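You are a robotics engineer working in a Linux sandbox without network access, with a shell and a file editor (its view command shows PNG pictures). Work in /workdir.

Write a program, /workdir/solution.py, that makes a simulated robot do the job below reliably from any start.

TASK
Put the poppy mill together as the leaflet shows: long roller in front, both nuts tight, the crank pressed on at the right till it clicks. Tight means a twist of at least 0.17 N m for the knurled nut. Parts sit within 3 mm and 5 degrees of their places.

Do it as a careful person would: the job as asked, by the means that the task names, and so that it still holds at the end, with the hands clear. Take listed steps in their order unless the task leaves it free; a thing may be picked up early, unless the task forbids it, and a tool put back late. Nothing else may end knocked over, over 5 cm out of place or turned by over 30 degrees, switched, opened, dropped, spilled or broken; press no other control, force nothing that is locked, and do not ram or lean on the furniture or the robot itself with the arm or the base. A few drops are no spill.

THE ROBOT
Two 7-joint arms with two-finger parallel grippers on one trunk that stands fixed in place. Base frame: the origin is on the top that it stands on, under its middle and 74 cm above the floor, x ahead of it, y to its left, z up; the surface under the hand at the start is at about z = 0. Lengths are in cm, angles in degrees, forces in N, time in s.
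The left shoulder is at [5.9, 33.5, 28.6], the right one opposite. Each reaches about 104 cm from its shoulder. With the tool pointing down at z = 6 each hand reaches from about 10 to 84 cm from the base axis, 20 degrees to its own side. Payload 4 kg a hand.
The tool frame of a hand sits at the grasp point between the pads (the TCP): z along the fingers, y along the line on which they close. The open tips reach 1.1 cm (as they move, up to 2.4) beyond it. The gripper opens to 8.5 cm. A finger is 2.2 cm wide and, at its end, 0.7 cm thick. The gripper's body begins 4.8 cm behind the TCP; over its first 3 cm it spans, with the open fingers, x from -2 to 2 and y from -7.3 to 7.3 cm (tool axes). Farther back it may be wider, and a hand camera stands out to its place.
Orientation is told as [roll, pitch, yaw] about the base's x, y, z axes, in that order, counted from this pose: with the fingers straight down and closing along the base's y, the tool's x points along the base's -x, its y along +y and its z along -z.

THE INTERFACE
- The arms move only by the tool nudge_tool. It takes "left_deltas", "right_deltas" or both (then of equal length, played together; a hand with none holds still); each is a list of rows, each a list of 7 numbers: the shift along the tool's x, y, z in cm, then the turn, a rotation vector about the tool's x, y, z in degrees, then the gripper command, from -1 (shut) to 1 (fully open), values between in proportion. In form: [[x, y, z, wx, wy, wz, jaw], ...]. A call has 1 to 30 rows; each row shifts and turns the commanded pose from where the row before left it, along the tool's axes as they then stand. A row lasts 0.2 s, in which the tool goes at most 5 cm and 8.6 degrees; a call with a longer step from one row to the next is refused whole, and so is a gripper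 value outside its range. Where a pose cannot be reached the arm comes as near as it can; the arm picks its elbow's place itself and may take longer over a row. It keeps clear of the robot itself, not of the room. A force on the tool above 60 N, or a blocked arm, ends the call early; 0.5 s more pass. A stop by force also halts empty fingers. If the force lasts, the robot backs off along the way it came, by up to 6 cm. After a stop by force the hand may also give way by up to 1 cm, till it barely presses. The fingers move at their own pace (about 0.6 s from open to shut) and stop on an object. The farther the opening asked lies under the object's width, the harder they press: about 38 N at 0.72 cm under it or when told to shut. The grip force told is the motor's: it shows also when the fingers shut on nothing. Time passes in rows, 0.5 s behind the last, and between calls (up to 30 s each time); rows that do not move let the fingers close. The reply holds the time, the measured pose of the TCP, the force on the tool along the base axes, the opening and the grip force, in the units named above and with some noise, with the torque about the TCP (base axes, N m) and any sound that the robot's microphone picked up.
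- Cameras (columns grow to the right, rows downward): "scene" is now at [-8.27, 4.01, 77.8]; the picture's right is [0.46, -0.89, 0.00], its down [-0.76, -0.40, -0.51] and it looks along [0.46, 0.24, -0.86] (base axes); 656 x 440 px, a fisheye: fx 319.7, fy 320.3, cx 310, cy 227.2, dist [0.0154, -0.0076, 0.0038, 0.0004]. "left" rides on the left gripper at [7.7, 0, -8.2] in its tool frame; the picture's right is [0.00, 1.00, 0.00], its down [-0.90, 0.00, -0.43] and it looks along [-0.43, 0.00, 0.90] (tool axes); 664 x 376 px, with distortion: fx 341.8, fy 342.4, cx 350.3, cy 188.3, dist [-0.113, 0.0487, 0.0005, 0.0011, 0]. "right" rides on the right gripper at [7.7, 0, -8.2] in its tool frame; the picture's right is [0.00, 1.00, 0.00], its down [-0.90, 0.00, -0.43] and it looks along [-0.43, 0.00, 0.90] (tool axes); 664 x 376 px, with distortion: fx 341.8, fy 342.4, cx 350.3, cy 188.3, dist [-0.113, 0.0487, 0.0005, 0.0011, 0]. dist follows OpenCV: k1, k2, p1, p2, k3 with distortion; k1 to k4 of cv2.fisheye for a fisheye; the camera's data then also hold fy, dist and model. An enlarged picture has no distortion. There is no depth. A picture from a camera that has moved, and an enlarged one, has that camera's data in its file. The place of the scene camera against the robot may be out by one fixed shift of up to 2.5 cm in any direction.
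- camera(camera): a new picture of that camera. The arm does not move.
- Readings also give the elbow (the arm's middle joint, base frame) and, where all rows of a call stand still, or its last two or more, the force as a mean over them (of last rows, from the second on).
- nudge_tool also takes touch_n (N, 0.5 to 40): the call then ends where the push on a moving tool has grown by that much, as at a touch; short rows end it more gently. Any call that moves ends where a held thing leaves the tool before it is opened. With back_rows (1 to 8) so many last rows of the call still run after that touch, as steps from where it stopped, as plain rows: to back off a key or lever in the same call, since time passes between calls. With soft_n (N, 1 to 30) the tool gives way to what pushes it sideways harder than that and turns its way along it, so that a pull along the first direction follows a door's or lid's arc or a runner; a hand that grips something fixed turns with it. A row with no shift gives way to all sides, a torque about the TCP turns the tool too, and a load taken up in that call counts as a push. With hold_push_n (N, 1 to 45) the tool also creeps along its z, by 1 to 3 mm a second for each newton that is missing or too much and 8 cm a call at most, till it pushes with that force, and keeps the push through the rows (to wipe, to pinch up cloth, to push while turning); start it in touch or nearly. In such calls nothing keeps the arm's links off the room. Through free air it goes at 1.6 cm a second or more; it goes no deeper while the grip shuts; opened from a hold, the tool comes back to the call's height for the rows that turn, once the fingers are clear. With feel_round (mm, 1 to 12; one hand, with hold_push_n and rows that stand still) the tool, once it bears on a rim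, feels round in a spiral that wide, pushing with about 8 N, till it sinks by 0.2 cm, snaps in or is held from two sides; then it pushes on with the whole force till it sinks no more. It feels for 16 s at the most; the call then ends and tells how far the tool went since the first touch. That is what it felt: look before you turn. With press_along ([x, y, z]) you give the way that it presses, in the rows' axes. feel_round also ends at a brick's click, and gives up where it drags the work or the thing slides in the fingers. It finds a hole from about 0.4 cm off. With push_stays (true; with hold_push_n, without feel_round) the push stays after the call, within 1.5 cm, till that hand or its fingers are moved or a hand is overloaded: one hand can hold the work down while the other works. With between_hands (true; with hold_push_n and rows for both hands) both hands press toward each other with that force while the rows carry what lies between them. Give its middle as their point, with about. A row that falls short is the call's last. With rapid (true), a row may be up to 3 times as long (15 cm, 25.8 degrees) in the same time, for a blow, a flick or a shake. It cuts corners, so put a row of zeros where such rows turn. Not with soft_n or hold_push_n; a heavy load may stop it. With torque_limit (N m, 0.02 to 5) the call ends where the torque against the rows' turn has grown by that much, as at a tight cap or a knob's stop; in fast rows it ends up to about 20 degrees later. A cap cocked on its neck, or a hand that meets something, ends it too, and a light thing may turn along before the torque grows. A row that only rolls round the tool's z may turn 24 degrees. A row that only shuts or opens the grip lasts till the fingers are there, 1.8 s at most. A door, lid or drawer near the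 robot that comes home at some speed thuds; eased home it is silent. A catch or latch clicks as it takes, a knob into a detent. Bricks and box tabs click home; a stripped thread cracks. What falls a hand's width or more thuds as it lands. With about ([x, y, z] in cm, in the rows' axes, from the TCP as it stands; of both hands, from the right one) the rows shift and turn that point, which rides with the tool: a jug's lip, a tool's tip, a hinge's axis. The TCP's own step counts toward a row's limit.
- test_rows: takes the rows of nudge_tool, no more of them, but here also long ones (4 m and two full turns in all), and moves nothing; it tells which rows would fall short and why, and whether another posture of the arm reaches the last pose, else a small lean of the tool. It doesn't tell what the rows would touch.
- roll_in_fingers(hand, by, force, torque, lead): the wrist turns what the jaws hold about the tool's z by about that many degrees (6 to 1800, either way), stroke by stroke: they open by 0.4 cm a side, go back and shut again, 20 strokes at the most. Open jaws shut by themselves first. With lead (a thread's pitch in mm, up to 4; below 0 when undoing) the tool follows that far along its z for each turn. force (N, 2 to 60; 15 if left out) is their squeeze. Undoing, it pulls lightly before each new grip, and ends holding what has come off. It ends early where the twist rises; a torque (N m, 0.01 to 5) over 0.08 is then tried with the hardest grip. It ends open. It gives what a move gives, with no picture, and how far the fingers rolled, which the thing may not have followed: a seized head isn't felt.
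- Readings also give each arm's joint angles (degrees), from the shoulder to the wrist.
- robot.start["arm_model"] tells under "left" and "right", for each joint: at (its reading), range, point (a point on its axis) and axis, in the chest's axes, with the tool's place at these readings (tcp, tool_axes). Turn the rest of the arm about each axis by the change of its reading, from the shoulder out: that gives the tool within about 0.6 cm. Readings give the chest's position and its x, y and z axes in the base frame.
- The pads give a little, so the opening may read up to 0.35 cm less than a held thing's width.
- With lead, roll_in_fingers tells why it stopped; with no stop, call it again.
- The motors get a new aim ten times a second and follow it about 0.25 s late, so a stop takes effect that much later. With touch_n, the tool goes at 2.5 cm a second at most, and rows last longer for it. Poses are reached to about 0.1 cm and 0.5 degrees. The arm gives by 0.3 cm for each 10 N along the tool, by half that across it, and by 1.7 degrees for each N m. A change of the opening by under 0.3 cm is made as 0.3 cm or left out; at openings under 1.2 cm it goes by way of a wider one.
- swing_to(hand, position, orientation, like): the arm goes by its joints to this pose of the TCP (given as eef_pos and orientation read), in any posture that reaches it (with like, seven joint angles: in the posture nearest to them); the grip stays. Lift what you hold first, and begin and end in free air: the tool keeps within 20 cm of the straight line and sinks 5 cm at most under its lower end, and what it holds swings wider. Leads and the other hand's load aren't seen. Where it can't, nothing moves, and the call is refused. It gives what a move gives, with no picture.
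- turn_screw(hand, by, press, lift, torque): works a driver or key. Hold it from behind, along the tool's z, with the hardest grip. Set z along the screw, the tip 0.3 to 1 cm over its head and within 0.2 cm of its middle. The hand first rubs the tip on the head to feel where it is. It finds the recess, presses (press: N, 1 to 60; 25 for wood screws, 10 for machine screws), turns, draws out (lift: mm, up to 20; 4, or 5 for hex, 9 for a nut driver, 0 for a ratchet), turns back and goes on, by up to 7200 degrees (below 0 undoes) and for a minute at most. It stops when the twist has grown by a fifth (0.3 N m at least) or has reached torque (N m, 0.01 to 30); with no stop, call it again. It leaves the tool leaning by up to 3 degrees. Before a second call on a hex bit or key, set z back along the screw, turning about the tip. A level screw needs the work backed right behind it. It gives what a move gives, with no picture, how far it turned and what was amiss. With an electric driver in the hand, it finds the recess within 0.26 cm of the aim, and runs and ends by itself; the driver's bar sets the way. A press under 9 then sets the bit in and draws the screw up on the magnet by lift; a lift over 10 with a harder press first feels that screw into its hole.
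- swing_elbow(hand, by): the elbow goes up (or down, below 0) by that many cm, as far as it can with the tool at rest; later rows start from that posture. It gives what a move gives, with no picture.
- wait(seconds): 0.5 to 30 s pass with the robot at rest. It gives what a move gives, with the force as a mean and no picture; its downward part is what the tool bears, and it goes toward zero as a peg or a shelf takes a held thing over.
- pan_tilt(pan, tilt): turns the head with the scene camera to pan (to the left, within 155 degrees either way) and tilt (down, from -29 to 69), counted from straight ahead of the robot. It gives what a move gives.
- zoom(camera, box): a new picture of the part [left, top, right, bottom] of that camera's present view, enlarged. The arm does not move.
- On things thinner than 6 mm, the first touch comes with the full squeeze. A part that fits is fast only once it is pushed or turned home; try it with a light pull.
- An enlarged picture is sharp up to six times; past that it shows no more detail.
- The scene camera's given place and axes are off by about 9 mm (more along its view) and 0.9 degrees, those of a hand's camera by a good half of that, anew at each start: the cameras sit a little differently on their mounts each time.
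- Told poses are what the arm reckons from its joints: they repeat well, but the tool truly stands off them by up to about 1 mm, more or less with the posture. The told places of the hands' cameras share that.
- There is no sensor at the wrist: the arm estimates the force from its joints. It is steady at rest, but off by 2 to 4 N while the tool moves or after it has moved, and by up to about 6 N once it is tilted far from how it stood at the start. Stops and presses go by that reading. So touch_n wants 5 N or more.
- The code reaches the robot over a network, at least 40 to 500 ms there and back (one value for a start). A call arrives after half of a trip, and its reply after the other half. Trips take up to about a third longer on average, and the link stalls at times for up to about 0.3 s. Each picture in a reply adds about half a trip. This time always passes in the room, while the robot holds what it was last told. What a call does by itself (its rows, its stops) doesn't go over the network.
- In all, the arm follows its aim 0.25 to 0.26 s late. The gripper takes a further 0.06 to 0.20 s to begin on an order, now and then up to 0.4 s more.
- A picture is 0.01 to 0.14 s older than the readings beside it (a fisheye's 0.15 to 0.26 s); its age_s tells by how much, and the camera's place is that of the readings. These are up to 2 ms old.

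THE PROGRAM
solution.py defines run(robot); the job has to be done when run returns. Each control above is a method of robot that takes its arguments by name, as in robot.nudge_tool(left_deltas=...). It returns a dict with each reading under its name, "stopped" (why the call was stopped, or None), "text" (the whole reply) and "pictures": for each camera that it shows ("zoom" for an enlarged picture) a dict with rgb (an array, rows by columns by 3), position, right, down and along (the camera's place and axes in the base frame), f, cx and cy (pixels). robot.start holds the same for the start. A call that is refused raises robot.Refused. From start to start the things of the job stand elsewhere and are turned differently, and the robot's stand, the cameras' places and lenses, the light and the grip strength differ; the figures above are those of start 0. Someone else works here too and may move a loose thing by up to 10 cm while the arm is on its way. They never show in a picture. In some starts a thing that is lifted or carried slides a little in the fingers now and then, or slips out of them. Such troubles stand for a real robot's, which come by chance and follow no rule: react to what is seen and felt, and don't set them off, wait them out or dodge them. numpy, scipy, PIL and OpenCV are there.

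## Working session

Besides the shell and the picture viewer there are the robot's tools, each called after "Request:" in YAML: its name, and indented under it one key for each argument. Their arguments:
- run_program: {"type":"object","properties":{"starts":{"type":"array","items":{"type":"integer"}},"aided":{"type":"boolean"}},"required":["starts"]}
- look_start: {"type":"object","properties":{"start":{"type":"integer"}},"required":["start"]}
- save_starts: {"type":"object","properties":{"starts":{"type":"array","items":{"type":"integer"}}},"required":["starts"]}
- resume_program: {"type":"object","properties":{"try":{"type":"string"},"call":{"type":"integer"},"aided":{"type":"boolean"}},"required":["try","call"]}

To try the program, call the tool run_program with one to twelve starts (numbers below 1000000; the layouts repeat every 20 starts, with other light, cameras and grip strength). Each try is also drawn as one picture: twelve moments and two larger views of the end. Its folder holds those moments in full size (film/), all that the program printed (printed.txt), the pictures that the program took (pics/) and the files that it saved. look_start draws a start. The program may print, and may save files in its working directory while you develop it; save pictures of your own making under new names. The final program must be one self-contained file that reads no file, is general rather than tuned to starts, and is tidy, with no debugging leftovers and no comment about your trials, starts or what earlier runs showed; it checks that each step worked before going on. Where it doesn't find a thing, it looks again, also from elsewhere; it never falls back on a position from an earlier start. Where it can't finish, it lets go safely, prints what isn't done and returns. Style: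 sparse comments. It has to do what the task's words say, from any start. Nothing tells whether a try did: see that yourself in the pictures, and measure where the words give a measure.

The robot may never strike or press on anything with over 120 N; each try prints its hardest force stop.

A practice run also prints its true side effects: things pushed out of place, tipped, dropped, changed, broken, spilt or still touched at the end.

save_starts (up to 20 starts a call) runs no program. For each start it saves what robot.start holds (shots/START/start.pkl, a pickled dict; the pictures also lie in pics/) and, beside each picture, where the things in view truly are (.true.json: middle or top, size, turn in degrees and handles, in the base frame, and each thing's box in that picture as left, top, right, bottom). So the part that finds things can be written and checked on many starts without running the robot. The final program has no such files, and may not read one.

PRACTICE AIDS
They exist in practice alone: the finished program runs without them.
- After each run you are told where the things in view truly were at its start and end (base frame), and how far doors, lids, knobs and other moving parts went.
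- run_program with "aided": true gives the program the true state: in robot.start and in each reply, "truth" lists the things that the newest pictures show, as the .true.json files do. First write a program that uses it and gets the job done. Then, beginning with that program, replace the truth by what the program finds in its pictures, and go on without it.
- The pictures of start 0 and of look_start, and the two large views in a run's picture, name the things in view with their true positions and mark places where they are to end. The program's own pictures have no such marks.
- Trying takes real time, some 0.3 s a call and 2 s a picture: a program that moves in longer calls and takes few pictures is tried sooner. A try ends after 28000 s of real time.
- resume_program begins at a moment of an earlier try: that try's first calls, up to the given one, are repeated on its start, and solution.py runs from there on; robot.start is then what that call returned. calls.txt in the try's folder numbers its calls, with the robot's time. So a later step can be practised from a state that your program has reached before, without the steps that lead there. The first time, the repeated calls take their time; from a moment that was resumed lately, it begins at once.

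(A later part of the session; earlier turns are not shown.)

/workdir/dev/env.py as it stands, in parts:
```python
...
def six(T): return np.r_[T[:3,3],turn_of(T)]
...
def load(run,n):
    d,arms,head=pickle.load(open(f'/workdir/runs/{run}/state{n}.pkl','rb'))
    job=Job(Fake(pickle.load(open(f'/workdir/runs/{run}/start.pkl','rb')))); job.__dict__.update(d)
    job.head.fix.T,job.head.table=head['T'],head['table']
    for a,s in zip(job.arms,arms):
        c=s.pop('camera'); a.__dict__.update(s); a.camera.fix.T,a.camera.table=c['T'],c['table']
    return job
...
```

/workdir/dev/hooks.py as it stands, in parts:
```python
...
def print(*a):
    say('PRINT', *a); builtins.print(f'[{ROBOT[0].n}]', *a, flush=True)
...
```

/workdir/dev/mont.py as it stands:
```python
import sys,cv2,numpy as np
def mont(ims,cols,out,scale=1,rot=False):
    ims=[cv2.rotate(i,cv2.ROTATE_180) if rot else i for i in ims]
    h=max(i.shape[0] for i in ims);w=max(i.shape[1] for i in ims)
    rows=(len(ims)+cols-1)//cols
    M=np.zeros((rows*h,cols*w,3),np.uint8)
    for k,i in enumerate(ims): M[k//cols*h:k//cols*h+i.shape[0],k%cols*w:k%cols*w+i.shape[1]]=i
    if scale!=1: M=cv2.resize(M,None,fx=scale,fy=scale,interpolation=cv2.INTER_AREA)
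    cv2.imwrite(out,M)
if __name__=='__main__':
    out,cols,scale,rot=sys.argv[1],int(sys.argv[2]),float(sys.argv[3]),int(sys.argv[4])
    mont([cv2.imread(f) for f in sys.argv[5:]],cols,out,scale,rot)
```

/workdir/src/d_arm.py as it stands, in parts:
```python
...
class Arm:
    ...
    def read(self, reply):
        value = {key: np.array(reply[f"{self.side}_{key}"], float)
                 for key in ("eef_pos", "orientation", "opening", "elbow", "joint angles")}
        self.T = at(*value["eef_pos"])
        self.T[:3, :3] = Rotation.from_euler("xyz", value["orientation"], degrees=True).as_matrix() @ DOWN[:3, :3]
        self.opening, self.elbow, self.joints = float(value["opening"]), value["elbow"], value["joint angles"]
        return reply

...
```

```bash
cd /workdir; cat src/c_vision.py; cat dev/hooks.py dev/main.py
```

```text
# ---------------------------------------------------------------- pictures

# Brightness, redness and blueness against the table's, as logarithms: least and most.
COLOURS = {
    "table": ((-0.9, 0.6), (-0.12, 0.14), (-0.08, 0.07)),
    "wood": ((-0.9, 0.7), (0.42, 0.78), (-0.5, -0.17)),
    "walnut": ((-1.9, 0.1), (0.37, 0.85), (-0.43, -0.03)),
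    "brass": ((-1.2, 0.6), (0.15, 0.8), (-1.3, -0.42)),
    "black": ((-1.8, -0.05), (0.11, 0.47), (-0.12, 0.1)),
    "red": ((-1.3, 0.3), (0.8, 1.7), (-0.18, 0.05)),
    "stone": ((-0.7, 0.7), (0.27, 0.54), (-0.2, 0.03)),
    "paper": ((-0.3, 1.0), (0.23, 0.5), (-0.2, 0.03)),
    "steel": ((-1.5, 0.9), (0.0, 0.55), (-0.24, 0.05)),
    "glare": ((0.55, 2.0), (0.15, 0.6), (-1.3, 0.03)),
}
SHINY = ("brass", "steel")
ON_TABLE = (1, 1, 0.05, 0.01, 0.01, 8)
Match = collections.namedtuple("Match", "score share spots")


class Guess:
    """A pose, and by how much it may be off along and about its parent's axes."""

    def __init__(self, T, spread):
        self.T, self.prior, self.spread = T.copy(), T.copy(), np.array(spread, float)

    def offset(self):
        return np.r_[self.T[:3, 3] - self.prior[:3, 3], turn_of(self.T @ inv(self.prior))]

    def move(self, step):
        self.T = pose(self.T[:3, 3] + step[:3], step[3:]) @ at(*-self.T[:3, 3]) @ self.T


class Camera:
    def __init__(self, name, spread):
        self.name, self.fix, self.table = name, Guess(np.eye(4), spread), None


def told_pose(picture):
    T = at(*picture["position"])
    T[:3, :3] = Rotation.from_matrix(np.array([picture[k] for k in ("right", "down", "along")]).T).as_matrix()
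    return T


def lookup(image, uv):
    uv = np.ascontiguousarray(uv, np.float32)
    return cv2.remap(image, uv, None, cv2.INTER_LINEAR, borderMode=cv2.BORDER_REPLICATE).astype(np.float32)


class View:
    def __init__(self, picture, camera, tool=None):
        self.rgb, self.camera, self.tool, self.told = picture["rgb"], camera, tool, told_pose(picture)
        self.f, self.centre = picture["f"], np.array([picture["cx"], picture["cy"]])
        self.values, self.maps = (self.rgb.astype(np.uint16) + 12) * 200, {}
        sparse = np.log(self.values[::5, ::5]).reshape(-1, 3)
        green = (sparse[:, 1] > sparse[:, 0] + 0.14) & (sparse[:, 2] > sparse[:, 0] + 0.05)
        if green.mean() > 0.2 or camera.table is None:
            camera.table = np.median(sparse[green] if green.any() else sparse, axis=0)
        self.table = camera.table

    @property
    def T(self):
        return self.told @ self.camera.fix.T

    def pixels(self, q):
        return q[..., :2] / np.maximum(q[..., 2:], 0.1) * self.f + self.centre

    def project(self, points):
        return self.pixels(apply(inv(self.T), points))

    def holds(self, uv):
        return np.all((uv > 4) & (uv < np.array(self.rgb.shape[1::-1]) - 5), axis=-1)

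    def smooth(self, sigma):
        if ("smooth", sigma) not in self.maps:
            self.maps["smooth", sigma] = cv2.GaussianBlur(self.values, (0, 0), sigma)
        return self.maps["smooth", sigma]

    def noise(self):
        rows = self.smooth(0.75)[::3].astype(np.float32)
        return np.median(np.linalg.norm(rows[:, 2::3] - rows[:, :-2:3], axis=2)) / 2.2

    def logs(self):
        return (np.log(plane) - level for plane, level in zip(cv2.split(self.smooth(1.2)), self.table))

    def chance(self, colour):
        """How well each pixel goes with a colour, from 0 to 255."""
        if colour not in self.maps:
            r, g, b = self.logs()
            off = sum((np.maximum(np.maximum(low - t, t - high), 0) / soft) ** 2
                      for t, (low, high), soft in zip(((r + g + b) / 3, r - g, b - g), COLOURS[colour], (0.2, 0.05, 0.04)))
            self.maps[colour] = (255.5 * np.exp(-off / 2)).astype(np.uint8)
            if colour in SHINY:
                self.maps[colour] = np.maximum(self.maps[colour], self.chance("glare") // 5 * 4)
        return self.maps[colour]

    def grain(self, sigma):
        """Cosine and sine of twice the edges' normal, spread out by sigma pixels."""
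        if "grain" not in self.maps:
            xx = yy = xy = 0
            for plane in self.logs():
                x, y = (cv2.Sobel(plane, cv2.CV_32F, *d, scale=1 / 8) for d in ((1, 0), (0, 1)))
                xx, yy, xy = xx + x * x, yy + y * y, xy + x * y
            self.maps["grain"] = np.dstack([xx - yy, 2 * xy]) / (xx + yy + 0.03 ** 2)[..., None]
        spread = cv2.GaussianBlur(self.maps["grain"], (0, 0), sigma)
        spread /= np.maximum(np.hypot(spread[..., 0], spread[..., 1]), min(1, 1.5 / sigma))[..., None]
        return spread

    def sees(self, points, others):
        eye = self.T[:3, 3]
        seen = self.holds(self.project(points))
        for shape, T in others:
            if seen.any():
                seen[seen] = ~shape.hides(apply(inv(T), eye), apply(inv(T), points[seen]))
        return seen

    def edge_spots(self, shape, T, others, step):
        """Spots on the part's edges that are in sight and the edges' ways there, in its own frame."""
        a, b, share = shape.outline(apply(inv(T), self.T[:3, 3]), step)
        span = shape.verts[b] - shape.verts[a]
        spots = shape.verts[a] + span * share[:, None]
        seen = self.sees(apply(T, spots), [(shape, T)] + others)
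        return spots[seen], unit(span[seen])

    def skin_spots(self, shape, T, others, step):
        spots, faces = shape.skin(step)
        seen = self.sees(apply(T, spots), [(shape, T)] + others)
        rays = unit(apply(inv(T), self.T[:3, 3]) - spots[seen])
        weight = np.maximum(np.sum(rays * shape.normals[faces[seen]], 1), 1e-3)
        return spots[seen], shape.colours[faces[seen]], weight

    def normals(self, M, spots, ways):
        q = apply(M, spots)
        uv = self.pixels(q)
        along = unit(self.pixels(apply(M, spots + 0.01 * ways)) - uv)
        return q, uv, along[:, ::-1] * [1, -1]

    def edges_near(self, uv, normal, sigma):
        """How far along each normal the picture's edges lie, and how strong they are."""
        step = max(0.5, sigma / 4)
        offsets = np.arange(-np.ceil(3 * sigma / step) - 2, np.ceil(3 * sigma / step) + 3) * step
        blur = max(0.75, round(sigma / 2.5) / 2)
        lines = uv[:, None] + offsets[:, None] * normal[:, None]
        along = normal[:, None, ::-1] * [2, -2]
        profile = sum(lookup(self.smooth(blur), lines + k * along) for k in (-1, 0, 1))
        profile /= profile.mean(1, keepdims=True)
        slope = np.linalg.norm(profile[:, 2:] - profile[:, :-2], axis=2) / (2 * step) * max(1, blur)
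        left, mid, right = slope[:, :-2], slope[:, 1:-1], slope[:, 2:]
        peak = (mid > left) & (mid >= right)
        where = offsets[2:-2] + step * peak * 0.5 * (left - right) / np.minimum(left - 2 * mid + right, -1e-9)
        return where, peak * mid


def adjust(terms, free, widths):
    """Moves the free guesses till the models' edges lie on the pictures'.
    A term is a view, a shape, its guess, whether the hand holds it, and what may hide it."""
    slot = {id(guess): np.arange(6 * k, 6 * k + 6) for k, guess in enumerate(free)}
    firm = np.concatenate([guess.spread ** -2.0 for guess in free])
    for width in widths:
        spots = [view.edge_spots(shape, (view.tool if held else np.eye(4)) @ guess.T, others, shape.radius / 25)
                 for view, shape, guess, held, others in terms]
        for _ in range(3):
            H, g = np.diag(firm), -firm * np.concatenate([guess.offset() for guess in free])
            for (view, _, guess, held, _), (P, ways) in zip(terms, spots):
                if len(P) < 8:
                    continue
                parent = inv(view.T) @ (view.tool if held else np.eye(4))
                q, uv, normal = view.normals(parent @ guess.T, P, ways)
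                sigma = max(1.2, width * view.f / np.median(q[:, 2]))
                where, slope = view.edges_near(uv, normal, sigma)
                pull = slope ** 2.5 / (slope ** 2 + 0.05 ** 2) * np.exp(-0.5 * (where / sigma) ** 2)
                total = pull.sum(1)
                miss = (pull * where).sum(1) / (total + 1e-9)
                weight = total / (total + 0.1) / (2 * sigma) ** 2
                G = np.c_[normal, -np.sum(normal * q[:, :2], 1) / q[:, 2]] * view.f / q[:, 2:]
                Gp = G @ parent[:3, :3]
                blocks = [(guess, np.c_[Gp, np.radians(np.cross(P @ guess.T[:3, :3].T, Gp))]),
                          (view.camera.fix, -np.c_[G, np.radians(np.cross(q, G))])]
                blocks = [(slot[id(owner)], J) for owner, J in blocks if id(owner) in slot]
                k, J = np.concatenate([b[0] for b in blocks]), np.hstack([b[1] for b in blocks])
                H[np.ix_(k, k)] += J.T @ (J * weight[:, None])
                g[k] += J.T @ (weight * miss)
            step = 1.4 * np.linalg.solve(H, g)
            for guess in free:
                guess.move(step[slot[id(guess)]])


def match(view, shape, T, others):
    """How well the picture shows the shape there, from 0 to 1, and how much of it is in sight."""
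    P, ways = view.edge_spots(shape, T, others, shape.radius / 25)
    spots, colours, weight = view.skin_spots(shape, T, others, shape.radius / 12)
    if len(P) < 12 or len(spots) < 6:
        return Match(0.0, 0.0, 0)
    q, uv, normal = view.normals(inv(view.T) @ T, P, ways)
    sigma = max(1.2, 0.006 * shape.radius * view.f / np.median(q[:, 2]))
    where, slope = view.edges_near(uv, normal, sigma)
    faint = np.hypot(0.015, 2 * view.noise / lookup(view.smooth(3), uv[:, None]).mean(2))
    rarity = np.sum(normal @ np.linalg.inv(normal.T @ normal / len(P) + 0.03 * np.eye(2)) * normal, 1)
    edges = np.average(np.max(slope ** 2 / (slope ** 2 + faint ** 2) * np.exp(-0.5 * (where / sigma) ** 2), 1), weights=rarity)
    uv = view.project(apply(T, spots))[None]
    tint = sum(np.sum((weight * lookup(view.chance(c), uv)[0])[colours == c]) for c in set(colours)) / weight.sum() / 255
    whole = len(shape.outline(apply(inv(T), view.T[:3, 3]), shape.radius / 25)[0])
    bare = max(len(view.edge_spots(shape, T, [], shape.radius / 25)[0]), 0.4 * whole)
    return Match(float(edges * tint), len(P) / bare, len(P))


def cover_mask(view, others):
    mask = np.zeros(view.rgb.shape[:2], np.uint8)
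    for shape, T in others:
        q = apply(inv(view.T) @ T, shape.verts)
        for tri in view.pixels(q)[shape.tris[(q[shape.tris, 2] > 1).all(1)]]:
            cv2.fillConvexPoly(mask, np.round(tri).astype(np.int32), 1)
    return cv2.dilate(mask, np.ones((5, 5), np.uint8)) > 0


def search(view, kind, lies, area, others, most=7, turn=10):
    """Likely poses of a part that lies on the table; area tells for points whether it may be there."""
    shape, C = kind.shape, view.T
    step = np.clip(shape.radius / 10, 0.35, 1.5)
    grid = np.stack(np.meshgrid(np.arange(-10, 100, step), np.arange(-75, 75, step), [0.0]), -1).reshape(-1, 3)
    grid = grid[area(grid)]
    middle = grid + [0, 0, apply(lies[0], shape.middle)[2]]
    uv = view.project(middle)
    inside = view.holds(uv)
    if not inside.any():
        return []
    grid, uv = grid[inside], uv[inside].astype(int)
    distance = np.median(apply(inv(C), middle[inside])[:, 2])
    scale, free = view.f / distance, ~cover_mask(view, others)
    tints = {c: view.chance(c) * free for c in set(shape.colours)}
    if "steel" in tints:
        tints["steel"] = np.minimum(tints["steel"], 255 - view.chance("table"))
    side = int(shape.radius * scale) | 1
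    grid = grid[cv2.blur(tints[kind.colour], (side, side))[uv[:, 1], uv[:, 0]] > 18]
    grain = view.grain(0.6 * step * scale)
    grain[~free] = 0
    for tint in tints.values():
        tint[~free] = 75
    tiles = np.floor(grid[:, :2] / (distance / 4)) @ [1, 1000]
    found = []
    for tile in np.unique(tiles):
        spots = grid[tiles == tile]
        centre = spots[np.argmin(np.linalg.norm(spots - spots.mean(0), axis=1))]
        moves = ((spots - centre) @ C[:3, :3])[:, None].astype(np.float32)
        for lie in lies:
            turns = kind.turns if abs(lie[2, 2]) > 0.99 else 1
            for yaw in np.arange(0, 360 / turns, turn if turns < 10 else 360):
                T = at(*centre) @ rot_z(yaw) @ lie
                P, ways = view.edge_spots(shape, T, [], shape.radius / 6)
                S, colours, weight = view.skin_spots(shape, T, [], shape.radius / 6)
                if len(P) < 8 or len(S) < 4:
                    continue
                q, _, normal = view.normals(inv(C) @ T, P, ways)
                double = np.c_[normal[:, 0] ** 2 - normal[:, 1] ** 2, 2 * normal[:, 0] * normal[:, 1]]
                score = lookup(grain, view.pixels(q + moves)).reshape(len(spots), -1) @ double.ravel() / len(P)
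                for c in set(colours):
                    mine = colours == c
                    q = apply(inv(C) @ T, S[mine])
                    score += 0.6 / 255 * lookup(tints[c], view.pixels(q + moves)) @ weight[mine] / weight.sum()
                for _ in range(2):
                    k = np.argmax(score)
                    found.append((score[k], shifted(T, spots[k] - centre)))
                    score[np.linalg.norm(spots - spots[k], axis=1) < shape.radius] = -1
    best = []
    for score, T in sorted(found, key=lambda f: -f[0])[:200]:
        if len(best) < most and all(d > 3 * step or a > 25 for d, a in (apart(T, other) for other in best)):
            best.append(T)
    return best


def settle(looks, shape, T, spread, wide=1.0):
    """Fits a shape to some views, each with what hides things in it: weight of evidence, score, share seen, pose."""
    guess = Guess(T, spread)
    widths = np.clip(shape.radius / 10, 0.35, 1.5) * np.array([0.9 * wide, 0.5 * wide, 0.3, 0.15])
    adjust([(view, shape, guess, False, others) for view, others in looks], [guess], widths)
    score, share, spots = np.array([match(view, shape, guess.T, others) for view, others in looks]).T
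    return (score - 0.33) @ spots, score @ share / (share.sum() + 1e-9), share.mean(), guess.T


def find(view, kind, lies, area, others, spread=ON_TABLE):
    """The best match of a part on the table: score, pose."""
    fits = [settle([(view, others)], kind.shape, T, spread) for T in search(view, kind, lies, area, others)]
    return max([(score * min(1, share / 0.6), T) for _, score, share, T in fits], key=lambda f: f[0], default=(0.0, None))


def mosaic(raw, zooms, f=800.0, size=(1640, 1180), centre=(820, 640)):
    """One picture without distortion from the fisheye's and its enlarged parts."""
    lens = np.array([[raw["f"], 0, raw["cx"]], [0, raw["fy"], raw["cy"]], [0, 0, 1]])
    flat = np.array([[f, 0, centre[0]], [0, f, centre[1]], [0, 0, 1]])
    rgb = cv2.fisheye.undistortImage(raw["rgb"], lens, np.array(raw["dist"]), Knew=flat, new_size=size)
    for zoom in zooms:
        k = f / zoom["f"]
        warp = np.array([[k, 0, centre[0] - k * zoom["cx"]], [0, k, centre[1] - k * zoom["cy"]]])
        cv2.warpAffine(zoom["rgb"], warp, size, rgb, cv2.INTER_LINEAR, cv2.BORDER_TRANSPARENT)
    return {**raw, "rgb": rgb, "f": f, "cx": centre[0], "cy": centre[1]}


# ================= development hooks
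import pickle, time, os
np.set_printoptions(precision=2, suppress=True, linewidth=200)
class Counting:
    def __init__(s, robot, n=0): s._r, s.n, s.start, s.Refused, s.clock = robot, n, robot.start, robot.Refused, 0; s.last=None
    def __getattr__(s, k):
        f = getattr(s._r, k)
        def call(**kw):
            s.n += 1
            r = f(**kw)
            s.clock = r.get('clock', s.clock); s.last = r
            if 'truth' in r: s.truth = r['truth']
            if k == 'test_rows' and any('fall short' in q for q in r): LOG.append((s.n, k, {}, r['text']))
            if k not in ('zoom', 'camera', 'test_rows'):
                LOG.append((s.n, k, {a: b for a, b in kw.items() if 'deltas' not in a}, r['text']))
                st = r.get('stopped') or ''
                if st and 'as much as was asked' not in st and 'torque asked' not in st or r.get('heard'): say('   >', k, st[:110], r.get('heard'))
            return r
        return call
LOG, VIEWS, ROBOT = [], [], [None]
import builtins
def say(*a):
    with open('say.txt', 'a') as f: builtins.print(f'[{ROBOT[0].n} {ROBOT[0].clock:.0f}s]', *a, file=f)
def print(*a):
    say('PRINT', *a); builtins.print(f'[{ROBOT[0].n}]', *a, flush=True)
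def six(T): return np.r_[T[:3, 3], turn_of(T)]
def overlay(view, objs, hiders=()):
    im = np.ascontiguousarray(view.rgb[:, :, ::-1]).copy()
    for k, (sh, T) in enumerate(objs):
        P, _ = view.edge_spots(sh, T, list(hiders), sh.radius / 40)
        for u in view.project(apply(T, P)): im[int(round(u[1])), int(round(u[0]))] = (255, 255, 0)
    return im if view.tool is None else np.ascontiguousarray(im[::-1, ::-1])
_match = match
def match(view, shape, T, others):
    r = _match(view, shape, T, others)
    name = ([n for n, k in KINDS.items() if k.shape is shape] + ['stub'])[0]
    import inspect as _i
    who = _i.stack()[1].function
    if who not in ('find', 'settle', 'find_again'):
        if name == 'crank' and who == 'check' and r[0] < 0.4: return r
        say('  match', who, name, np.round(r[:2], 2))
        if view.tool is not None:
            cv2.imwrite(f'o{ROBOT[0].n:03d}_{name.replace(" ", "_")}.jpg', overlay(view, [(shape, T)], others))
    return r
_find = find
def find(view, kind, lies, area, others, spread=ON_TABLE):
    r = _find(view, kind, lies, area, others, spread)
    name = [n for n, k in KINDS.items() if k is kind][0]
    say('  find', view.camera.name, name, round(r[0], 2), None if r[1] is None else six(r[1]))
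    if r[1] is not None and view.tool is not None: cv2.imwrite(f'o{ROBOT[0].n:03d}_find_{name.replace(" ", "_")}.jpg', overlay(view, [(kind.shape, r[1])], others))
    return r
_picture = Arm.picture
def picture(self, points=None):
    v = _picture(self, points)
    VIEWS.append(dict(n=ROBOT[0].n, rgb=cv2.imencode('.png', v.rgb)[1], f=v.f, centre=v.centre, told=v.told, tool=v.tool, fix=self.camera.fix.T.copy(), side=self.side, opening=self.opening, table=v.table, held=self.held, hold=self.hold, places=dict(JOB[0].places)))
    return v
Arm.picture = picture
JOB = [None]
_head = Bench.head_view
def head_view(self):
    v = _head(self)
    VIEWS.append(dict(n=ROBOT[0].n, rgb=cv2.imencode('.png', v.rgb)[1], f=v.f, centre=v.centre, told=v.told, tool=None, fix=self.head.fix.T.copy(), side='scene', table=v.table, places=dict(self.places), arms=[(a.T, a.elbow, a.opening) for a in self.arms]))
    return v
Bench.head_view = head_view
_look_round = Bench.look_round
def look_round(self, point, *skip):
    self._looks = _look_round(self, point, *skip); say('  looks', len(self._looks), 'at', point)
    return self._looks
Bench.look_round = look_round
_cand = Bench.candidates
def candidates(self, looks, name, point, fallen):
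    t0 = time.process_time(); r = _cand(self, looks, name, point, fallen); top = sorted(r, key=lambda f: -f[0])
    shown = []
    for f in top:
        if len(shown) < 3 and all(max(apart(f[3], g[3])) > 8 for g in shown): shown.append(f); say('  cand', name, fallen, np.round(f[:3], 2), six(f[3]), f'{time.process_time() - t0:.1f}s')
    if top: cv2.imwrite(f'o{ROBOT[0].n:03d}_seek{int(fallen)}.jpg', np.hstack([overlay(v, [(PARTS[name].shape, top[0][3])], h) for v, h in looks]))
    return r
Bench.candidates = candidates
def finish_logs():
    with open('log.txt', 'w') as f:
        for n, k, kw, t in LOG: f.write(f'--- {n} {k} {kw}\n{t}\n')
    import resource; say('MEM', resource.getrusage(resource.RUSAGE_SELF).ru_maxrss >> 10, 'CPU', round(time.process_time()))
    pickle.dump(VIEWS, open('views.pkl', 'wb'))
import traceback
_persist = Job.persist
def persist(self, *a):
    try: return _persist(self, *a)
    except Trouble: raise
    except Exception: print(traceback.format_exc()); raise
Job.persist = persist


def _wrap(cls, name, before=None, after=None):
    f = getattr(cls, name)
    def g(self, *a, **k):
        t0 = time.process_time()
        if before: before(self, *a, **k)
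        r = f(self, *a, **k)
        if after: after(self, r, time.process_time() - t0, *a, **k)
        return r
    setattr(cls, name, g)
def _plan(self, p, dt, name, *a, **k):
    if 'here' in k: return
    name = p.name if p else name
    if p is None: say('choose', name, 'NONE', k, f'{dt:.1f}s'); return
    A, B = self.places[name] @ p.grip if name in self.places else p.arm.T, p.poses[-1] @ p.grip
    say('choose', name, p.arm.side, 'w', p.width, 'open', p.opening, 'pick', A[:3, 3], f'tilt {tilt_of(A):.0f} roll {p.arm.posture(A)[2]:.0f} play {p.arm.posture(A)[3]:.0f}',
        'put', B[:3, 3], f'tilt {tilt_of(B):.0f} roll {p.arm.posture(B)[2]:.0f} play {p.arm.posture(B)[3]:.0f}', f'{dt:.1f}s')
_wrap(Planner, 'choose', after=_plan)
_wrap(Arm, 'feel', after=lambda s, r, dt, T, *a, **k: say('  feel short', round(r, 2), 'err', six(inv(T) @ s.T), 'F', ROBOT[0].last[s.side + '_ft_force']))
_wrap(Arm, 'set_jaws', after=lambda s, r, dt, o: say('  jaws', o, s.opening, 'F', ROBOT[0].last[s.side + '_ft_force']))
_wrap(Handler, 'sight', before=lambda s, arm, *a: setattr(s, '_h', arm.hold), after=lambda s, r, dt, arm, *a: say('  sight hold', (arm.hold - s._h)[:3, 3], turn_of(arm.hold @ inv(s._h))))
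_wrap(Handler, 'locate', after=lambda s, r, dt, arm, view, anchor: (match(view, PARTS[anchor].shape, r, s.hiders(arm, anchor)), say('  anchor', six(inv(s.places[anchor]) @ r))))
_wrap(Handler, 'check', after=lambda s, r, dt, arm, name, *a: say('CHECK', name, six(r)))
_wrap(Handler, 'make_way', before=lambda s, name, *a: say('MAKE WAY', name))
_wrap(Job, 'attempt', before=lambda s, step: snapshot(s))
_wrap(Job, 'slide_in', after=lambda s, r, dt, arm, t: r or print('caught', arm.held))
_wrap(Arm, 'straighten', before=lambda s: setattr(s, '_e', s.joints), after=lambda s, r, dt: s._e is s.joints or say('  straighten', s.side, s._e, s.joints))
_wrap(Bench, 'find_again', before=lambda s: say('FIND AGAIN'))
_wrap(Arm, 'roll', after=lambda s, r, dt, by, tq: say('  roll', round(by), tq, r, ROBOT[0].last.get('fingers rolled'), 'z', s.T[2, 3]))
_wrap(Arm, 'press', before=lambda s, *a: setattr(s, '_t', s.T), after=lambda s, r, dt, way, f: print('PRESS', r, LOG[-2][2]['hold_push_n'], np.round(LOG[-2][2]['press_along'], 1), 'went', round(way @ (s.T - s._t)[:3, 3], 2)))
_wrap(Bench, 'inspect', before=lambda s, arm, n: setattr(s, '_p', s.places[n]), after=lambda s, r, dt, arm, n: say('  inspect', n, six(s.places[n]), 'moved', np.round(apart(s._p, s.places[n]), 2)))
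_wrap(Bench, 'travel', after=lambda s, r, dt, arm, goal: say('  travel', arm.side, r, goal[:3, 3], 'err', six(inv(goal) @ arm.T), 'elbow off', round(float(np.linalg.norm(arm.elbow - arm.posture(arm.T)[0]))), [round(v) for v in ROBOT[0].last.get(arm.side + '_joint angles', [])[:3]], f'{dt:.1f}s'))
def snapshot(job):
    arms = [{k: v for k, v in a.__dict__.items() if k != 'robot'} for a in job.arms]
    flat = lambda c: dict(T=c.fix.T, table=c.table)
    for a in arms: a['camera'] = flat(a['camera'])
    d = {k: v for k, v in job.__dict__.items() if k not in ('robot', 'arms', 'head', 'trunk') and k[0] != '_'}
    pickle.dump((d, arms, flat(job.head)), open(f'state{ROBOT[0].n}.pkl', 'wb'))
def restore(robot, path):
    d, arms, head = pickle.load(open(path, 'rb'))
    start0 = pickle.load(open(os.path.dirname(path) + '/start.pkl', 'rb'))
    now, robot.start = robot.start, start0
    job = Job(robot); job.__dict__.update(d); pickle.dump(start0, open('start.pkl', 'wb'))
    job.head.fix.T, job.head.table = head['T'], head['table']
    for a, s in zip(job.arms, arms):
        c = s.pop('camera'); a.__dict__.update(s); a.camera.fix.T, a.camera.table = c['T'], c['table']
    return job
_run = run
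def run(robot):
    ROBOT[0] = robot = Counting(robot, int(RESUME.split('state')[-1][:-4]) if RESUME else 0)
    try:
        if RESUME:
            job = JOB[0] = restore(robot, '/workdir/runs/' + RESUME)
            try:
                for step in STEPS[len(job.fitted):UPTO]: job.fit(step)
                print('END')
            except Trouble as e: print('TROUBLE', e)
            job.finish()
        else:
            pickle.dump(dict(robot.start), open('start.pkl', 'wb'))
            del STEPS[len(STEPS) if UPTO is None else UPTO:]
            _run(robot)
        snapshot(JOB[0])
    finally: finish_logs()
_wrap(Job, '__init__', before=lambda s, r: JOB.__setitem__(0, s))
_wrap(Job, 'fit', before=lambda s, step: say('==== STEP', step.title))
_wrap(Handler, 'lay_down', before=lambda s, p: print('LAY', p.name, p.poses[-1][:2, 3].round(), [k for k, L in enumerate(PARTS[p.name].on_table) if np.allclose(L[2], p.way.poses[-1][2])]))
_wrap(Arm, 'raise_elbow', before=lambda s: setattr(s, '_e', s.joints), after=lambda s, r, dt: r and say('  raise elbow', s.side, s._e, s.joints))
_mis = misplacement
def misplacement(name, T, place):
    r = _mis(name, T, place)
    if name == 'nut': say('  NUT SET', (inv(place) @ T)[:3, 3], np.round(r, 2))
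    return r
```

```bash
cd /workdir; export OMP_NUM_THREADS=1 OPENBLAS_NUM_THREADS=1; ls runs/036_start314 | head -50 | tr '\n' ' '; cat > /tmp/a.py <<'E'
exec(open('/workdir/dev/env.py').read())
job=load('036_start314',228)
for n,T in job.places.items(): print(n,six(T))
for n,L in job.leads.items(): print('lead',n,[six(T) for T in L])
print([a.shoulder for a in job.arms], job.walls, job.fitted)
E
python3 /tmp/a.py; grep -v "^ " runs/036_start314/say.txt | head -60 | cut -c1-200
```

```text
calls.txt film film.png log.txt o018_find_body.jpg o027_body.jpg o033_find_body.jpg o042_body.jpg o051_stub.jpg o057_scuttle.jpg o066_body.jpg o066_scuttle.jpg o075_body.jpg o075_scuttle.jpg o082_long_roller.jpg o092_body.jpg o092_long_roller.jpg o098_body.jpg o098_long_roller.jpg o103_short_roller.jpg o130_seek0.jpg o143_seek0.jpg o152_seek0.jpg o159_short_roller.jpg o183_seek0.jpg o194_seek0.jpg o199_short_roller.jpg o228_seek0.jpg o249_seek0.jpg o268_seek0.jpg o287_seek0.jpg o306_seek0.jpg o327_seek0.jpg o348_seek0.jpg o369_seek0.jpg o390_seek0.jpg o408_seek0.jpg o430_seek0.jpg o449_seek0.jpg o470_seek0.jpg o488_seek0.jpg o507_seek0.jpg pics printed.txt say.txt solution.py start.pkl state109.pkl state156.pkl state165.pkl body [ 39.79 -10.02   0.     0.     0.     0.15]
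leaflet [ 64.13 -29.08   0.02   0.     0.     5.7 ]
crank [ 22.51 -45.61   1.08  67.7   69.86  71.09]
rest [ 21.91 -27.33   0.01   0.    -0.    32.72]
cover [ 40.89 -34.48  -0.01  -0.    -0.    88.6 ]
hopper [ 49.38   8.09  -0.01  -0.    -0.   139.81]
nut 1 [40.27 28.6  -0.    0.    0.   -6.57]
nut 2 [31.67 14.19 -0.    0.    0.   -2.19]
keeper 1 [ 25.17 -11.57   0.    -0.    -0.   166.4 ]
keeper 2 [30.54 23.22  0.   -0.   -0.   54.68]
scuttle [39.38 -9.99  1.19 -0.    0.42 -0.11]
long roller [37.94 -9.96  9.56  0.07 -0.24  0.41]
lead scuttle [array([ 39.41, -10.02,   1.2 ,   0.  ,   0.  ,   0.15])]
lead long roller [array([ 37.93, -10.03,   9.57,   0.  ,   0.  ,   0.15])]
lead short roller [array([ 12.96, -33.23,   1.8 ,  -0.  ,  -0.  ,  18.95])]
[array([ 6.  , 33.01, 28.59]), array([  6.  , -32.99,  28.59])] [(np.float32(-1.0), np.float32(-0.0), 0, np.float32(75.999985))] ['scuttle', 'long roller']
[5 7s]   straighten right [-10.6  16.7 -48.   61.8  12.7 106.3  98.4] [ 22.2  11.8   2.1  63.   -0.6 105.2 110.7]
[13 9s]   find scene body 0.8 [39.79 -9.29  0.45 -0.   -0.   -0.4 ]
[13 9s]   find scene leaflet 0.76 [ 63.6  -28.44   0.95  -0.     0.     5.38]
[15 19s]   travel right True [ 32.87 -59.86  41.05] err [ 0.06  0.03  0.06 -0.3  -0.1   0.1 ] elbow off 2 [-22, 9, 29] 0.0s
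[17 23s]   travel left True [35.86 -9.34 25.78] err [-0.07  0.02  0.03 -0.2  -0.2  -0.1 ] elbow off 7 [40, 33, -26] 0.0s
[18 23s]   find left body 0.81 [40.19 -9.82 -0.53 -0.1   0.59  0.08]
[20 26s]   travel left True [ 37.86 -12.72  25.78] err [-0.01  0.06 -0.07 -0.    0.1   0.  ] elbow off 3 [49, 37, -11] 0.0s
[23 31s]   travel left True [ 43.21 -11.22  25.78] err [-0.06  0.06  0.05 -0.3  -0.1  -0.2 ] elbow off 1 [54, 39, 9] 0.0s
[26 34s]   travel left True [41.71 -5.87 25.78] err [-0.08  0.02  0.1  -0.2  -0.    0.1 ] elbow off 6 [65, 34, 31] 0.0s
[27 34s]   match <genexpr> body [0.8 1. ]
[27 34s]   match <genexpr> body [0.84 1.  ]
[27 34s]   match <genexpr> body [0.85 1.  ]
[27 34s]   match <genexpr> body [0.83 1.  ]
[29 39s]   travel left True [41.71 46.01 41.05] err [-0.11 -0.03 -0.15 -0.1  -0.    0.03] elbow off 6 [25, 12, 59] 0.0s
[30 43s]   straighten left [ 25.1  12.   58.6  78.8 -10.3  94.7 -95.4] [ -18.     8.9    2.4   77.4   -0.3   93.5 -107. ]
[32 48s]   travel right True [36.01 -8.98 25.23] err [-0.   -0.07 -0.24 -0.    0.1   0.  ] elbow off 2 [29, 14, -11] 0.0s
[33 48s]   find right body 0.78 [ 39.77 -10.45   0.05  -0.21   0.32   0.28]
[35 52s]   travel right True [38.77 -6.19 25.23] err [ 0.08 -0.02  0.08 -0.1  -0.1  -0.  ] elbow off 0 [40, 19, 1] 0.0s
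[38 55s]   travel right True [43.6  -8.93 25.23] err [ 0.07 -0.02  0.06  0.2  -0.1   0.2 ] elbow off 3 [47, 22, 20] 0.0s
[41 59s]   travel right True [ 40.86 -13.76  25.23] err [-0.12  0.15  0.04  0.2  -0.1  -0.1 ] elbow off 6 [60, 17, 41] 0.0s
[42 59s]   match <genexpr> body [0.79 1.  ]
[42 59s]   match <genexpr> body [0.78 1.  ]
[42 59s]   match <genexpr> body [0.82 1.  ]
[42 59s]   match <genexpr> body [0.81 1.  ]
[42 59s]   find scene scuttle 0.82 [18.31 17.13 -0.02 -0.   -0.   10.25]
[42 59s]   find scene crank 0.81 [ 22.61 -45.65   1.05  67.65  69.92  71.15]
[42 59s]   find scene long roller 0.71 [ 24.98 -25.32   2.9   -0.     0.    32.15]
[42 59s]   find scene short roller 0.73 [ 19.09 -29.52   2.19  -0.    -0.    31.86]
[42 59s]   find scene rest 0.8 [ 21.86 -27.29   0.2    0.    -0.    32.87]
[42 59s]   find scene cover 0.78 [ 41.17 -34.58  -0.25  -0.    -0.    88.71]
[42 59s]   find scene hopper 0.78 [ 49.43   8.22  -0.02  -0.    -0.   139.91]
[42 59s]   find scene nut 0.87 [40.36 28.84 -0.25  0.   -0.   -2.18]
[42 59s]   find scene nut 0.84 [31.77 14.31 -0.34  0.   -0.   -0.62]
[42 59s]   find scene keeper 0.95 [ 24.98 -11.53   0.37  -0.    -0.   166.62]
[42 59s]   find scene keeper 0.81 [30.24 23.17  0.36 -0.   -0.   54.76]
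[44 83s]   travel right True [ 32.87 -59.86  41.05] err [ 0.13  0.11 -0.25  0.3   0.1  -0.04] elbow off 9 [8, 15, 72] 0.1s
[45 87s]   straighten right [  7.8  14.7  71.6  79.1 -13.9  95.7 -86.9] [ -44.6    8.7    0.7   77.4    0.1   93.6 -103.4]
[47 93s]   travel left True [ 24.98 -24.17  20.01] err [ 0.03  0.03 -0.07 -0.1  -0.2  -0.  ] elbow off 6 [61, 47, -24] 0.1s
[50 97s]   travel left True [ 24.16 -31.04  20.01] err [-0.03  0.02  0.04  0.2  -0.2   0.3 ] elbow off 7 [65, 61, -40] 0.1s
[51 97s]   looks 2 at [ 21.94 -27.29   2.78]
[51 97s]   match <genexpr> stub [0.67 1.  ]
[51 97s]   match <genexpr> stub [0.52 1.  ]
[51 97s]   match <genexpr> stub [0.13 1.  ]
[51 97s]   match <genexpr> stub [0.11 0.95]
[51 97s]   match <genexpr> stub [0.36 1.  ]
[51 97s]   match <genexpr> stub [0.13 1.  ]
[51 97s]   match <genexpr> stub [0.12 1.  ]
[51 97s]   match <genexpr> stub [0.16 0.95]
[51 97s] ==== STEP scuttle
[51 97s] choose scuttle right w 0.45 open 2.6500000000000004 pick [12.78 16.15  6.46] tilt 0 roll 162 play 36 put [ 33.64 -10.04   7.66] tilt 0 roll 130 play 23 1.0s
[53 105s]   travel left True [41.71 46.01 41.05] err [-0.29 -0.43  0.42 -0.6   0.   -0.1 ] elbow off 3 [-42, 10, -26] 0.1s
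[56 114s]   travel right True [12.78 16.15 14.46] err [-0.03 -0.05 -0.   -0.5   0.2  -0.42] elbow off 18 [51, 48, -57] 0.1s
[57 114s]   match inspect scuttle [0.74 1.  ]
[57 114s]   inspect scuttle [18.58 17.31  0.02  0.61  0.18  9.92] moved [0.2  0.64]
[60 118s]   feel short 0.0 err [ 0.08  0.01 -0.   -0.03 -0.12  0.12] F [-2.1, -0.4, 0.3]
[61 119s]   jaws 0.0 0.48 F [-2.0, -0.2, 0.5]
[65 126s]   travel right True [ 20.52 -10.07  11.36] err [-0.07 -0.08  0.05 -0.    0.2   0.15] elbow off 16 [10, 29, -64] 0.2s
[66 126s]   match sight scuttle [0.77 0.69]
[66 126s]   sight hold [-0.09 -0.03  0.08] [-0.19 -0.23 -0.34]
[66 126s]   match <lambda> body [0.9  0.06]
```

```bash
cd /workdir; awk '/STEP short roller/{f=1} f' runs/036_start314/say.txt | grep -v travel | head -70 | cut -c1-190
```

```text
[98 175s] ==== STEP short roller
[98 175s] choose short roller left w 3.6 open 5.800000000000001 pick [ 19.14 -28.96   4.48] tilt 15 roll 178 play 45 put [ 42.55 -10.01  12.12] tilt 30 roll 232 play 17 6.6s
[103 187s]   match inspect short roller [0.82 0.97]
[103 187s]   inspect short roller [ 18.77 -29.16   2.71   0.03   0.01  32.47] moved [0.06 0.7 ]
[106 191s]   feel short 0.04 err [-0.03  0.07 -0.04  0.    0.04 -0.02] F [-1.2, -0.4, 0.3]
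[107 193s]   jaws 0.0 3.57 F [-1.2, -0.3, 0.1]
[108 194s]    > nudge_tool stopped in row 4 (left hand): the held thing left the tool; the commanded pose is now the measured one None
[108 194s] PRINT short roller: the short roller slipped out of the fingers
[109 195s]    > nudge_tool stopped in row 1 (left hand): the held thing left the tool; the commanded pose is now the measured one None
[109 195s] PRINT short roller: the left arm was held up: stopped in row 1 (left hand): the held thing left the tool; the commanded pose is now the measured one
[109 195s] FIND AGAIN
[119 202s]   find scene short roller 0.43 [ 55.76 -46.49   1.8   -0.    -0.    21.36]
[130 219s]   looks 3 at [ 55.76 -46.49   1.8 ]
[130 219s]   cand short roller False [40.91  0.48  0.58] [ 55.47 -31.33   1.75   0.    -0.     5.19] 2.2s
[130 219s]   cand short roller False [33.85  0.4   0.72] [ 57.   -47.01   1.7    0.    -0.     6.37] 2.2s
[130 219s]   cand short roller False [23.75  0.43  0.51] [ 55.57 -34.5    1.83  -0.    -0.    14.34] 2.2s
[143 241s]   looks 3 at [ 55.47 -31.33   1.75]
[143 241s]   cand short roller False [48.39  0.46  0.65] [ 53.75 -20.74   1.77   0.    -0.     3.16] 2.9s
[143 241s]   cand short roller False [14.73  0.37  0.52] [ 56.22 -23.65   1.84  -0.    -0.    93.44] 2.9s
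[143 241s]   cand short roller False [10.57  0.36  0.58] [ 56.79 -32.04   2.8   -0.    -0.    93.15] 2.9s
[152 254s]   looks 3 at [ 18.83 -29.17   1.46]
[152 254s]   cand short roller False [235.56   0.77   0.84] [ 19.09 -29.17   2.79   0.     0.    32.63] 2.6s
[152 254s]   cand short roller False [36.01  0.41  0.71] [ 19.2  -29.97   1.78   0.     0.    53.18] 2.6s
[152 254s]   cand short roller False [-65.45   0.19   0.79] [ 13.83 -30.17   2.74   0.     0.   123.97] 2.6s
[152 254s] choose short roller left w 3.6 open 5.800000000000001 pick [ 19.09 -29.17   4.28] tilt 0 roll 159 play 34 put [ 42.4  -10.01  12.37] tilt 30 roll 232 play 17 7.5s
[156 271s] choose short roller right w 3.6 open 4.5 pick [ 19.84 -28.69   4.34] tilt 30 roll 88 play 13 put [ 42.55 -10.01  12.12] tilt 30 roll 109 play 31 8.0s
[159 290s]   match inspect short roller [0.8  0.91]
[159 290s]   inspect short roller [ 19.09 -29.16   2.75   0.11   0.03  32.75] moved [0.04 0.17]
[162 294s]   feel short -0.01 err [-0.04 -0.02  0.01  0.    0.05 -0.09] F [0.7, 0.1, 2.0]
[163 296s]   jaws 0.0 3.57 F [-0.7, 1.5, 0.8]
[164 297s]    > nudge_tool stopped in row 4 (right hand): the held thing left the tool; the commanded pose is now the measured one None
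[164 297s] PRINT short roller: the short roller slipped out of the fingers
[165 299s] FIND AGAIN
[174 302s]   find scene short roller 0.44 [ 55.78 -46.51   1.8   -0.    -0.    21.65]
[183 316s]   looks 3 at [ 55.78 -46.51   1.8 ]
[183 316s]   cand short roller False [46.68  0.44  0.63] [ 56.5  -46.35   1.81  -0.    -0.     5.98] 2.0s
[183 316s]   cand short roller False [24.08  0.43  0.47] [ 54.76 -31.27   1.78  -0.    -0.    13.62] 2.0s
[183 316s]   cand short roller False [12.9   0.39  0.56] [ 55.36 -34.4    2.8    0.     0.   172.89] 2.0s
[194 329s]   looks 3 at [ 19.13 -29.16   1.46]
[194 329s]   cand short roller False [198.3    0.75   0.81] [ 19.08 -29.18   2.78  -0.    -0.    32.58] 2.2s
[194 329s]   cand short roller False [32.96  0.41  0.62] [ 19.07 -30.13   1.82  -0.    -0.    49.75] 2.2s
[194 329s]   cand short roller False [31.3   0.41  0.63] [ 17.81 -29.39   1.76  -0.    -0.    18.24] 2.2s
[194 329s] choose short roller right w 3.6 open 4.5 pick [ 19.84 -28.7    4.33] tilt 30 roll 88 play 13 put [ 42.55 -10.01  12.12] tilt 30 roll 109 play 31 6.3s
[199 342s]   match inspect short roller [0.8  0.92]
[199 342s]   inspect short roller [ 19.06 -29.22   2.74   0.09   0.02  32.47] moved [0.06 0.14]
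[202 346s]   feel short -0.03 err [-0.03  0.04  0.03 -0.1   0.3  -0.1 ] F [-0.6, -0.5, 0.8]
[203 348s]   jaws 0.0 3.59 F [-1.7, -1.1, 1.5]
[206 351s]    > nudge_tool stopped in row 6 (right hand): the held thing left the tool; the commanded pose is now the measured one thud
[206 351s] PRINT short roller: the short roller slipped out of the fingers
[207 353s] FIND AGAIN
[216 356s]   find scene short roller 0.67 [ 12.75 -32.96   2.78   0.     0.    17.39]
[228 374s]   looks 3 at [ 12.75 -32.96   2.78]
[228 374s]   cand short roller False [240.19   0.74   0.97] [ 12.96 -33.23   1.8   -0.    -0.    18.95] 2.9s
[228 374s]   cand short roller False [0. 0. 0.] [ 19.06 -29.12  22.32   0.09  -0.29  32.5 ] 2.9s
[228 374s]   cand short roller False [-4.83  0.32  0.97] [ 14.18 -33.14   2.77  -0.    -0.    35.12] 2.9s
[228 374s] choose short roller NONE {} 0.1s
[228 374s] MAKE WAY short roller
[228 374s] choose short roller NONE {} 0.1s
[228 374s] choose short roller NONE {} 0.2s
[228 374s] choose short roller NONE {} 0.1s
[228 374s] PRINT short roller: neither hand can get hold of the short roller
[228 374s] FIND AGAIN
[237 383s]   find scene short roller 0.67 [ 12.75 -32.96   2.78   0.     0.    17.42]
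[249 400s]   looks 3 at [ 12.75 -32.96   2.78]
[249 400s]   cand short roller False [226.36   0.73   0.95] [ 12.92 -33.21   1.77  -0.    -0.    18.93] 3.1s
[249 400s]   cand short roller False [24.99  0.4   0.62] [  9.77 -34.87   1.84  -0.    -0.    72.8 ] 3.1s
[249 400s]   cand short roller False [-18.32   0.3    1.  ] [ 13.43 -35.23   2.75  -0.    -0.    -1.48] 3.1s
[249 400s] choose short roller NONE {} 0.1s
[249 400s] MAKE WAY short roller
[249 400s] choose short roller NONE {} 0.1s
```

```bash
cd /workdir; python3 - <<'E'
import re
t=open('runs/036_start314/log.txt').read().split('--- ')
for s in t:
    n=s.split(' ')[0]
    if n in ('107','108','109','163','164','165','204','206','84','86','87'):
        side='left' if n in('107','108','109') else 'right'
        print(s.split('\n')[0]); print('   '+' | '.join(l for l in s.split('\n')[1:] if (side in l and 'joint' not in l and 'elbow' not in l) or 'stop' in l or 'heard' in l)[:420])
E
grep -H "slipped out\|doesn't sit\|has slid" runs/0[23]*/say.txt | sed 's/runs.//; s/.say.txt//; s/PRINT.*: the//' | cut -c1-90 | awk '{k=$1; sub(/:.*/,"",k); sub(/^[^:]*:/,""); a[k]=a[k]" ; "$0} END{for(k in a) print k, a[k]}' | sed 's/ out of the fingers//g' | sort | cut -c1-250
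```

```text
84 nudge_tool {}
   right_eef_pos: [32.9, -59.9, 40.99] | right_orientation: [0.0, -0.1, -174.2] | right_ft_force: [-0.5, 0.4, -0.4] | right_moment: [0.18, -0.05, -0.09] | right_opening: 2.48 | right_finger_force: 0.1
86 nudge_tool {}
   right_eef_pos: [32.9, -59.9, 41.0] | right_orientation: [0.0, -0.1, -174.2] | right_ft_force: [-0.5, 0.2, -0.4] | right_mean force: [-0.56, 0.22, -0.34] | right_moment: [0.2, -0.04, -0.1] | right_opening: 2.48 | right_finger_force: 0.1
87 nudge_tool {}
   right_eef_pos: [32.9, -59.9, 40.99] | right_orientation: [0.0, -0.1, -174.2] | right_ft_force: [-0.6, 0.2, -0.4] | right_moment: [0.22, -0.04, -0.1] | right_opening: 2.48 | right_finger_force: 0.0
107 nudge_tool {}
   left_eef_pos: [19.11, -28.92, 4.53] | left_orientation: [15.0, 0.1, 122.5] | left_ft_force: [-1.2, -0.3, 0.1] | left_mean force: [-1.15, -0.35, 0.17] | left_moment: [0.15, -0.13, 0.07] | left_opening: 3.57 | left_finger_force: 28.8
108 nudge_tool {}
   left_eef_pos: [19.22, -28.92, 7.39] | left_orientation: [15.0, 0.1, 122.5] | left_ft_force: [-1.3, 0.9, 0.5] | left_moment: [0.01, -0.08, -0.03] | left_opening: 0.8 | left_finger_force: 2.4 | stopped in row 4 (left hand): the held thing left the tool; the commanded pose is now the measured one
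109 nudge_tool {}
   left_eef_pos: [19.32, -28.85, 7.65] | left_orientation: [15.0, 0.2, 122.5] | left_ft_force: [-1.1, 0.1, 0.3] | left_moment: [0.07, -0.03, 0.19] | left_opening: 0.0 | left_finger_force: 21.7 | stopped in row 1 (left hand): the held thing left the tool; the commanded pose is now the measured one
163 nudge_tool {}
   right_eef_pos: [19.84, -28.67, 4.32] | right_orientation: [-29.8, 0.2, -57.2] | right_ft_force: [-0.7, 1.5, 0.8] | right_mean force: [-0.16, 0.63, 1.5] | right_moment: [0.19, -0.1, 0.22] | right_opening: 3.57 | right_finger_force: 29.2
164 nudge_tool {}
   right_eef_pos: [19.88, -28.68, 7.31] | right_orientation: [-29.7, 0.1, -57.2] | right_ft_force: [-1.2, -0.1, -0.2] | right_moment: [0.26, -0.13, 0.07] | right_opening: 0.0 | right_finger_force: 2.6 | stopped in row 4 (right hand): the held thing left the tool; the commanded pose is now the measured one
165 nudge_tool {}
   right_eef_pos: [22.36, -27.08, 12.52] | right_orientation: [-29.7, 0.1, -57.2] | right_ft_force: [-0.8, -1.1, -0.6] | right_moment: [0.37, -0.06, 0.11] | right_opening: 0.0 | right_finger_force: 22.1
204 nudge_tool {}
   right_eef_pos: [19.78, -28.69, 7.28] | right_orientation: [-29.9, -0.1, -57.5] | right_ft_force: [-0.6, 0.6, -3.3] | right_moment: [0.24, 0.02, 0.21] | right_opening: 3.59 | right_finger_force: 28.5
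206 nudge_tool {}
   right_eef_pos: [19.81, -28.64, 23.88] | right_orientation: [-29.7, 0.0, -57.5] | right_ft_force: [-1.1, -0.2, -0.3] | right_moment: [0.24, -0.05, 0.16] | right_opening: 0.0 | right_finger_force: 22.2 | heard: thud | stopped in row 6 (right hand): the held thing left the tool; the commanded pose is now the measured one
020_start1  ; [173 296s]  nut 2 slipped ; [206 348s]  nut 2 slipped
020_start2  ; [149 244s]  keeper 2 slipped ; [179 331s]  keeper 2 slipped
020_start4  ; [75 128s]  scuttle slipped
026_start204  ; [147 236s]  keeper 2 slipped ; [261 628s]  nut 2 slipped
028_start205  ; [301 710s]  nut 2 slipped ; [616 1457s]  nut 2 slipped ; [667 1541s]  nut 2 slipped ; [706 1608s]  nut 2 slipped ; [755 1704s]  nut 2 slipped ; [806 1795s]  nut 2 slipped ; [847 1856s]  nut 2 slipped ; [894 1924s]  nut 2 slipped ; [94
028_start209  ; [165 274s]  keeper 1 slipped
028_start210  ; [81 141s]  scuttle slipped
028_start211  ; [199 468s]  nut 2 doesn't sit in the fingers as it was taken
028_start212  ; [195 485s]  nut 2 slipped
032_start216  ; [149 238s]  scuttle slipped ; [354 784s]  nut 2 slipped ; [490 1204s]  hopper slipped
032_start230  ; [148 224s]  keeper 1 has slid in the fingers and has to be taken anew
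033_start300  ; [155 257s]  keeper 2 has slid in the fingers and has to be taken anew
033_start303  ; [128 187s]  keeper 1 has slid in the fingers and has to be taken anew
033_start305  ; [112 208s]  short roller slipped ; [163 298s]  short roller has slid in the fingers and has to be taken anew ; [185 336s]  short roller has slid in the fingers and has to be taken anew ; [205 367s]  short roller slipped ; [421 1111s] 
034_start308  ; [71 128s]  hopper slipped ; [189 344s]  keeper 1 has slid in the fingers and has to be taken anew ; [366 989s]  hopper slipped ; [396 1043s]  hopper slipped ; [528 1259s]  hopper slipped
034_start311  ; [145 254s]  keeper 1 has slid in the fingers and has to be taken anew
034_start312  ; [128 221s]  keeper 1 has slid in the fingers and has to be taken anew ; [175 323s]  keeper 2 slipped ; [209 428s]  keeper 1 slipped ; [260 543s]  keeper 1 slipped ; [452 1258s]  cover slipped ; [491 1334s]  cover slipped
034_start313  ; [91 192s]  long roller slipped
036_start314  ; [108 194s]  short roller slipped ; [164 297s]  short roller slipped ; [206 351s]  short roller slipped
036_start316  ; [216 324s]  keeper 1 has slid in the fingers and has to be taken anew
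036_start318  ; [383 1093s]  cover slipped
036_start407  ; [160 321s]  keeper 2 has slid in the fingers and has to be taken anew
```

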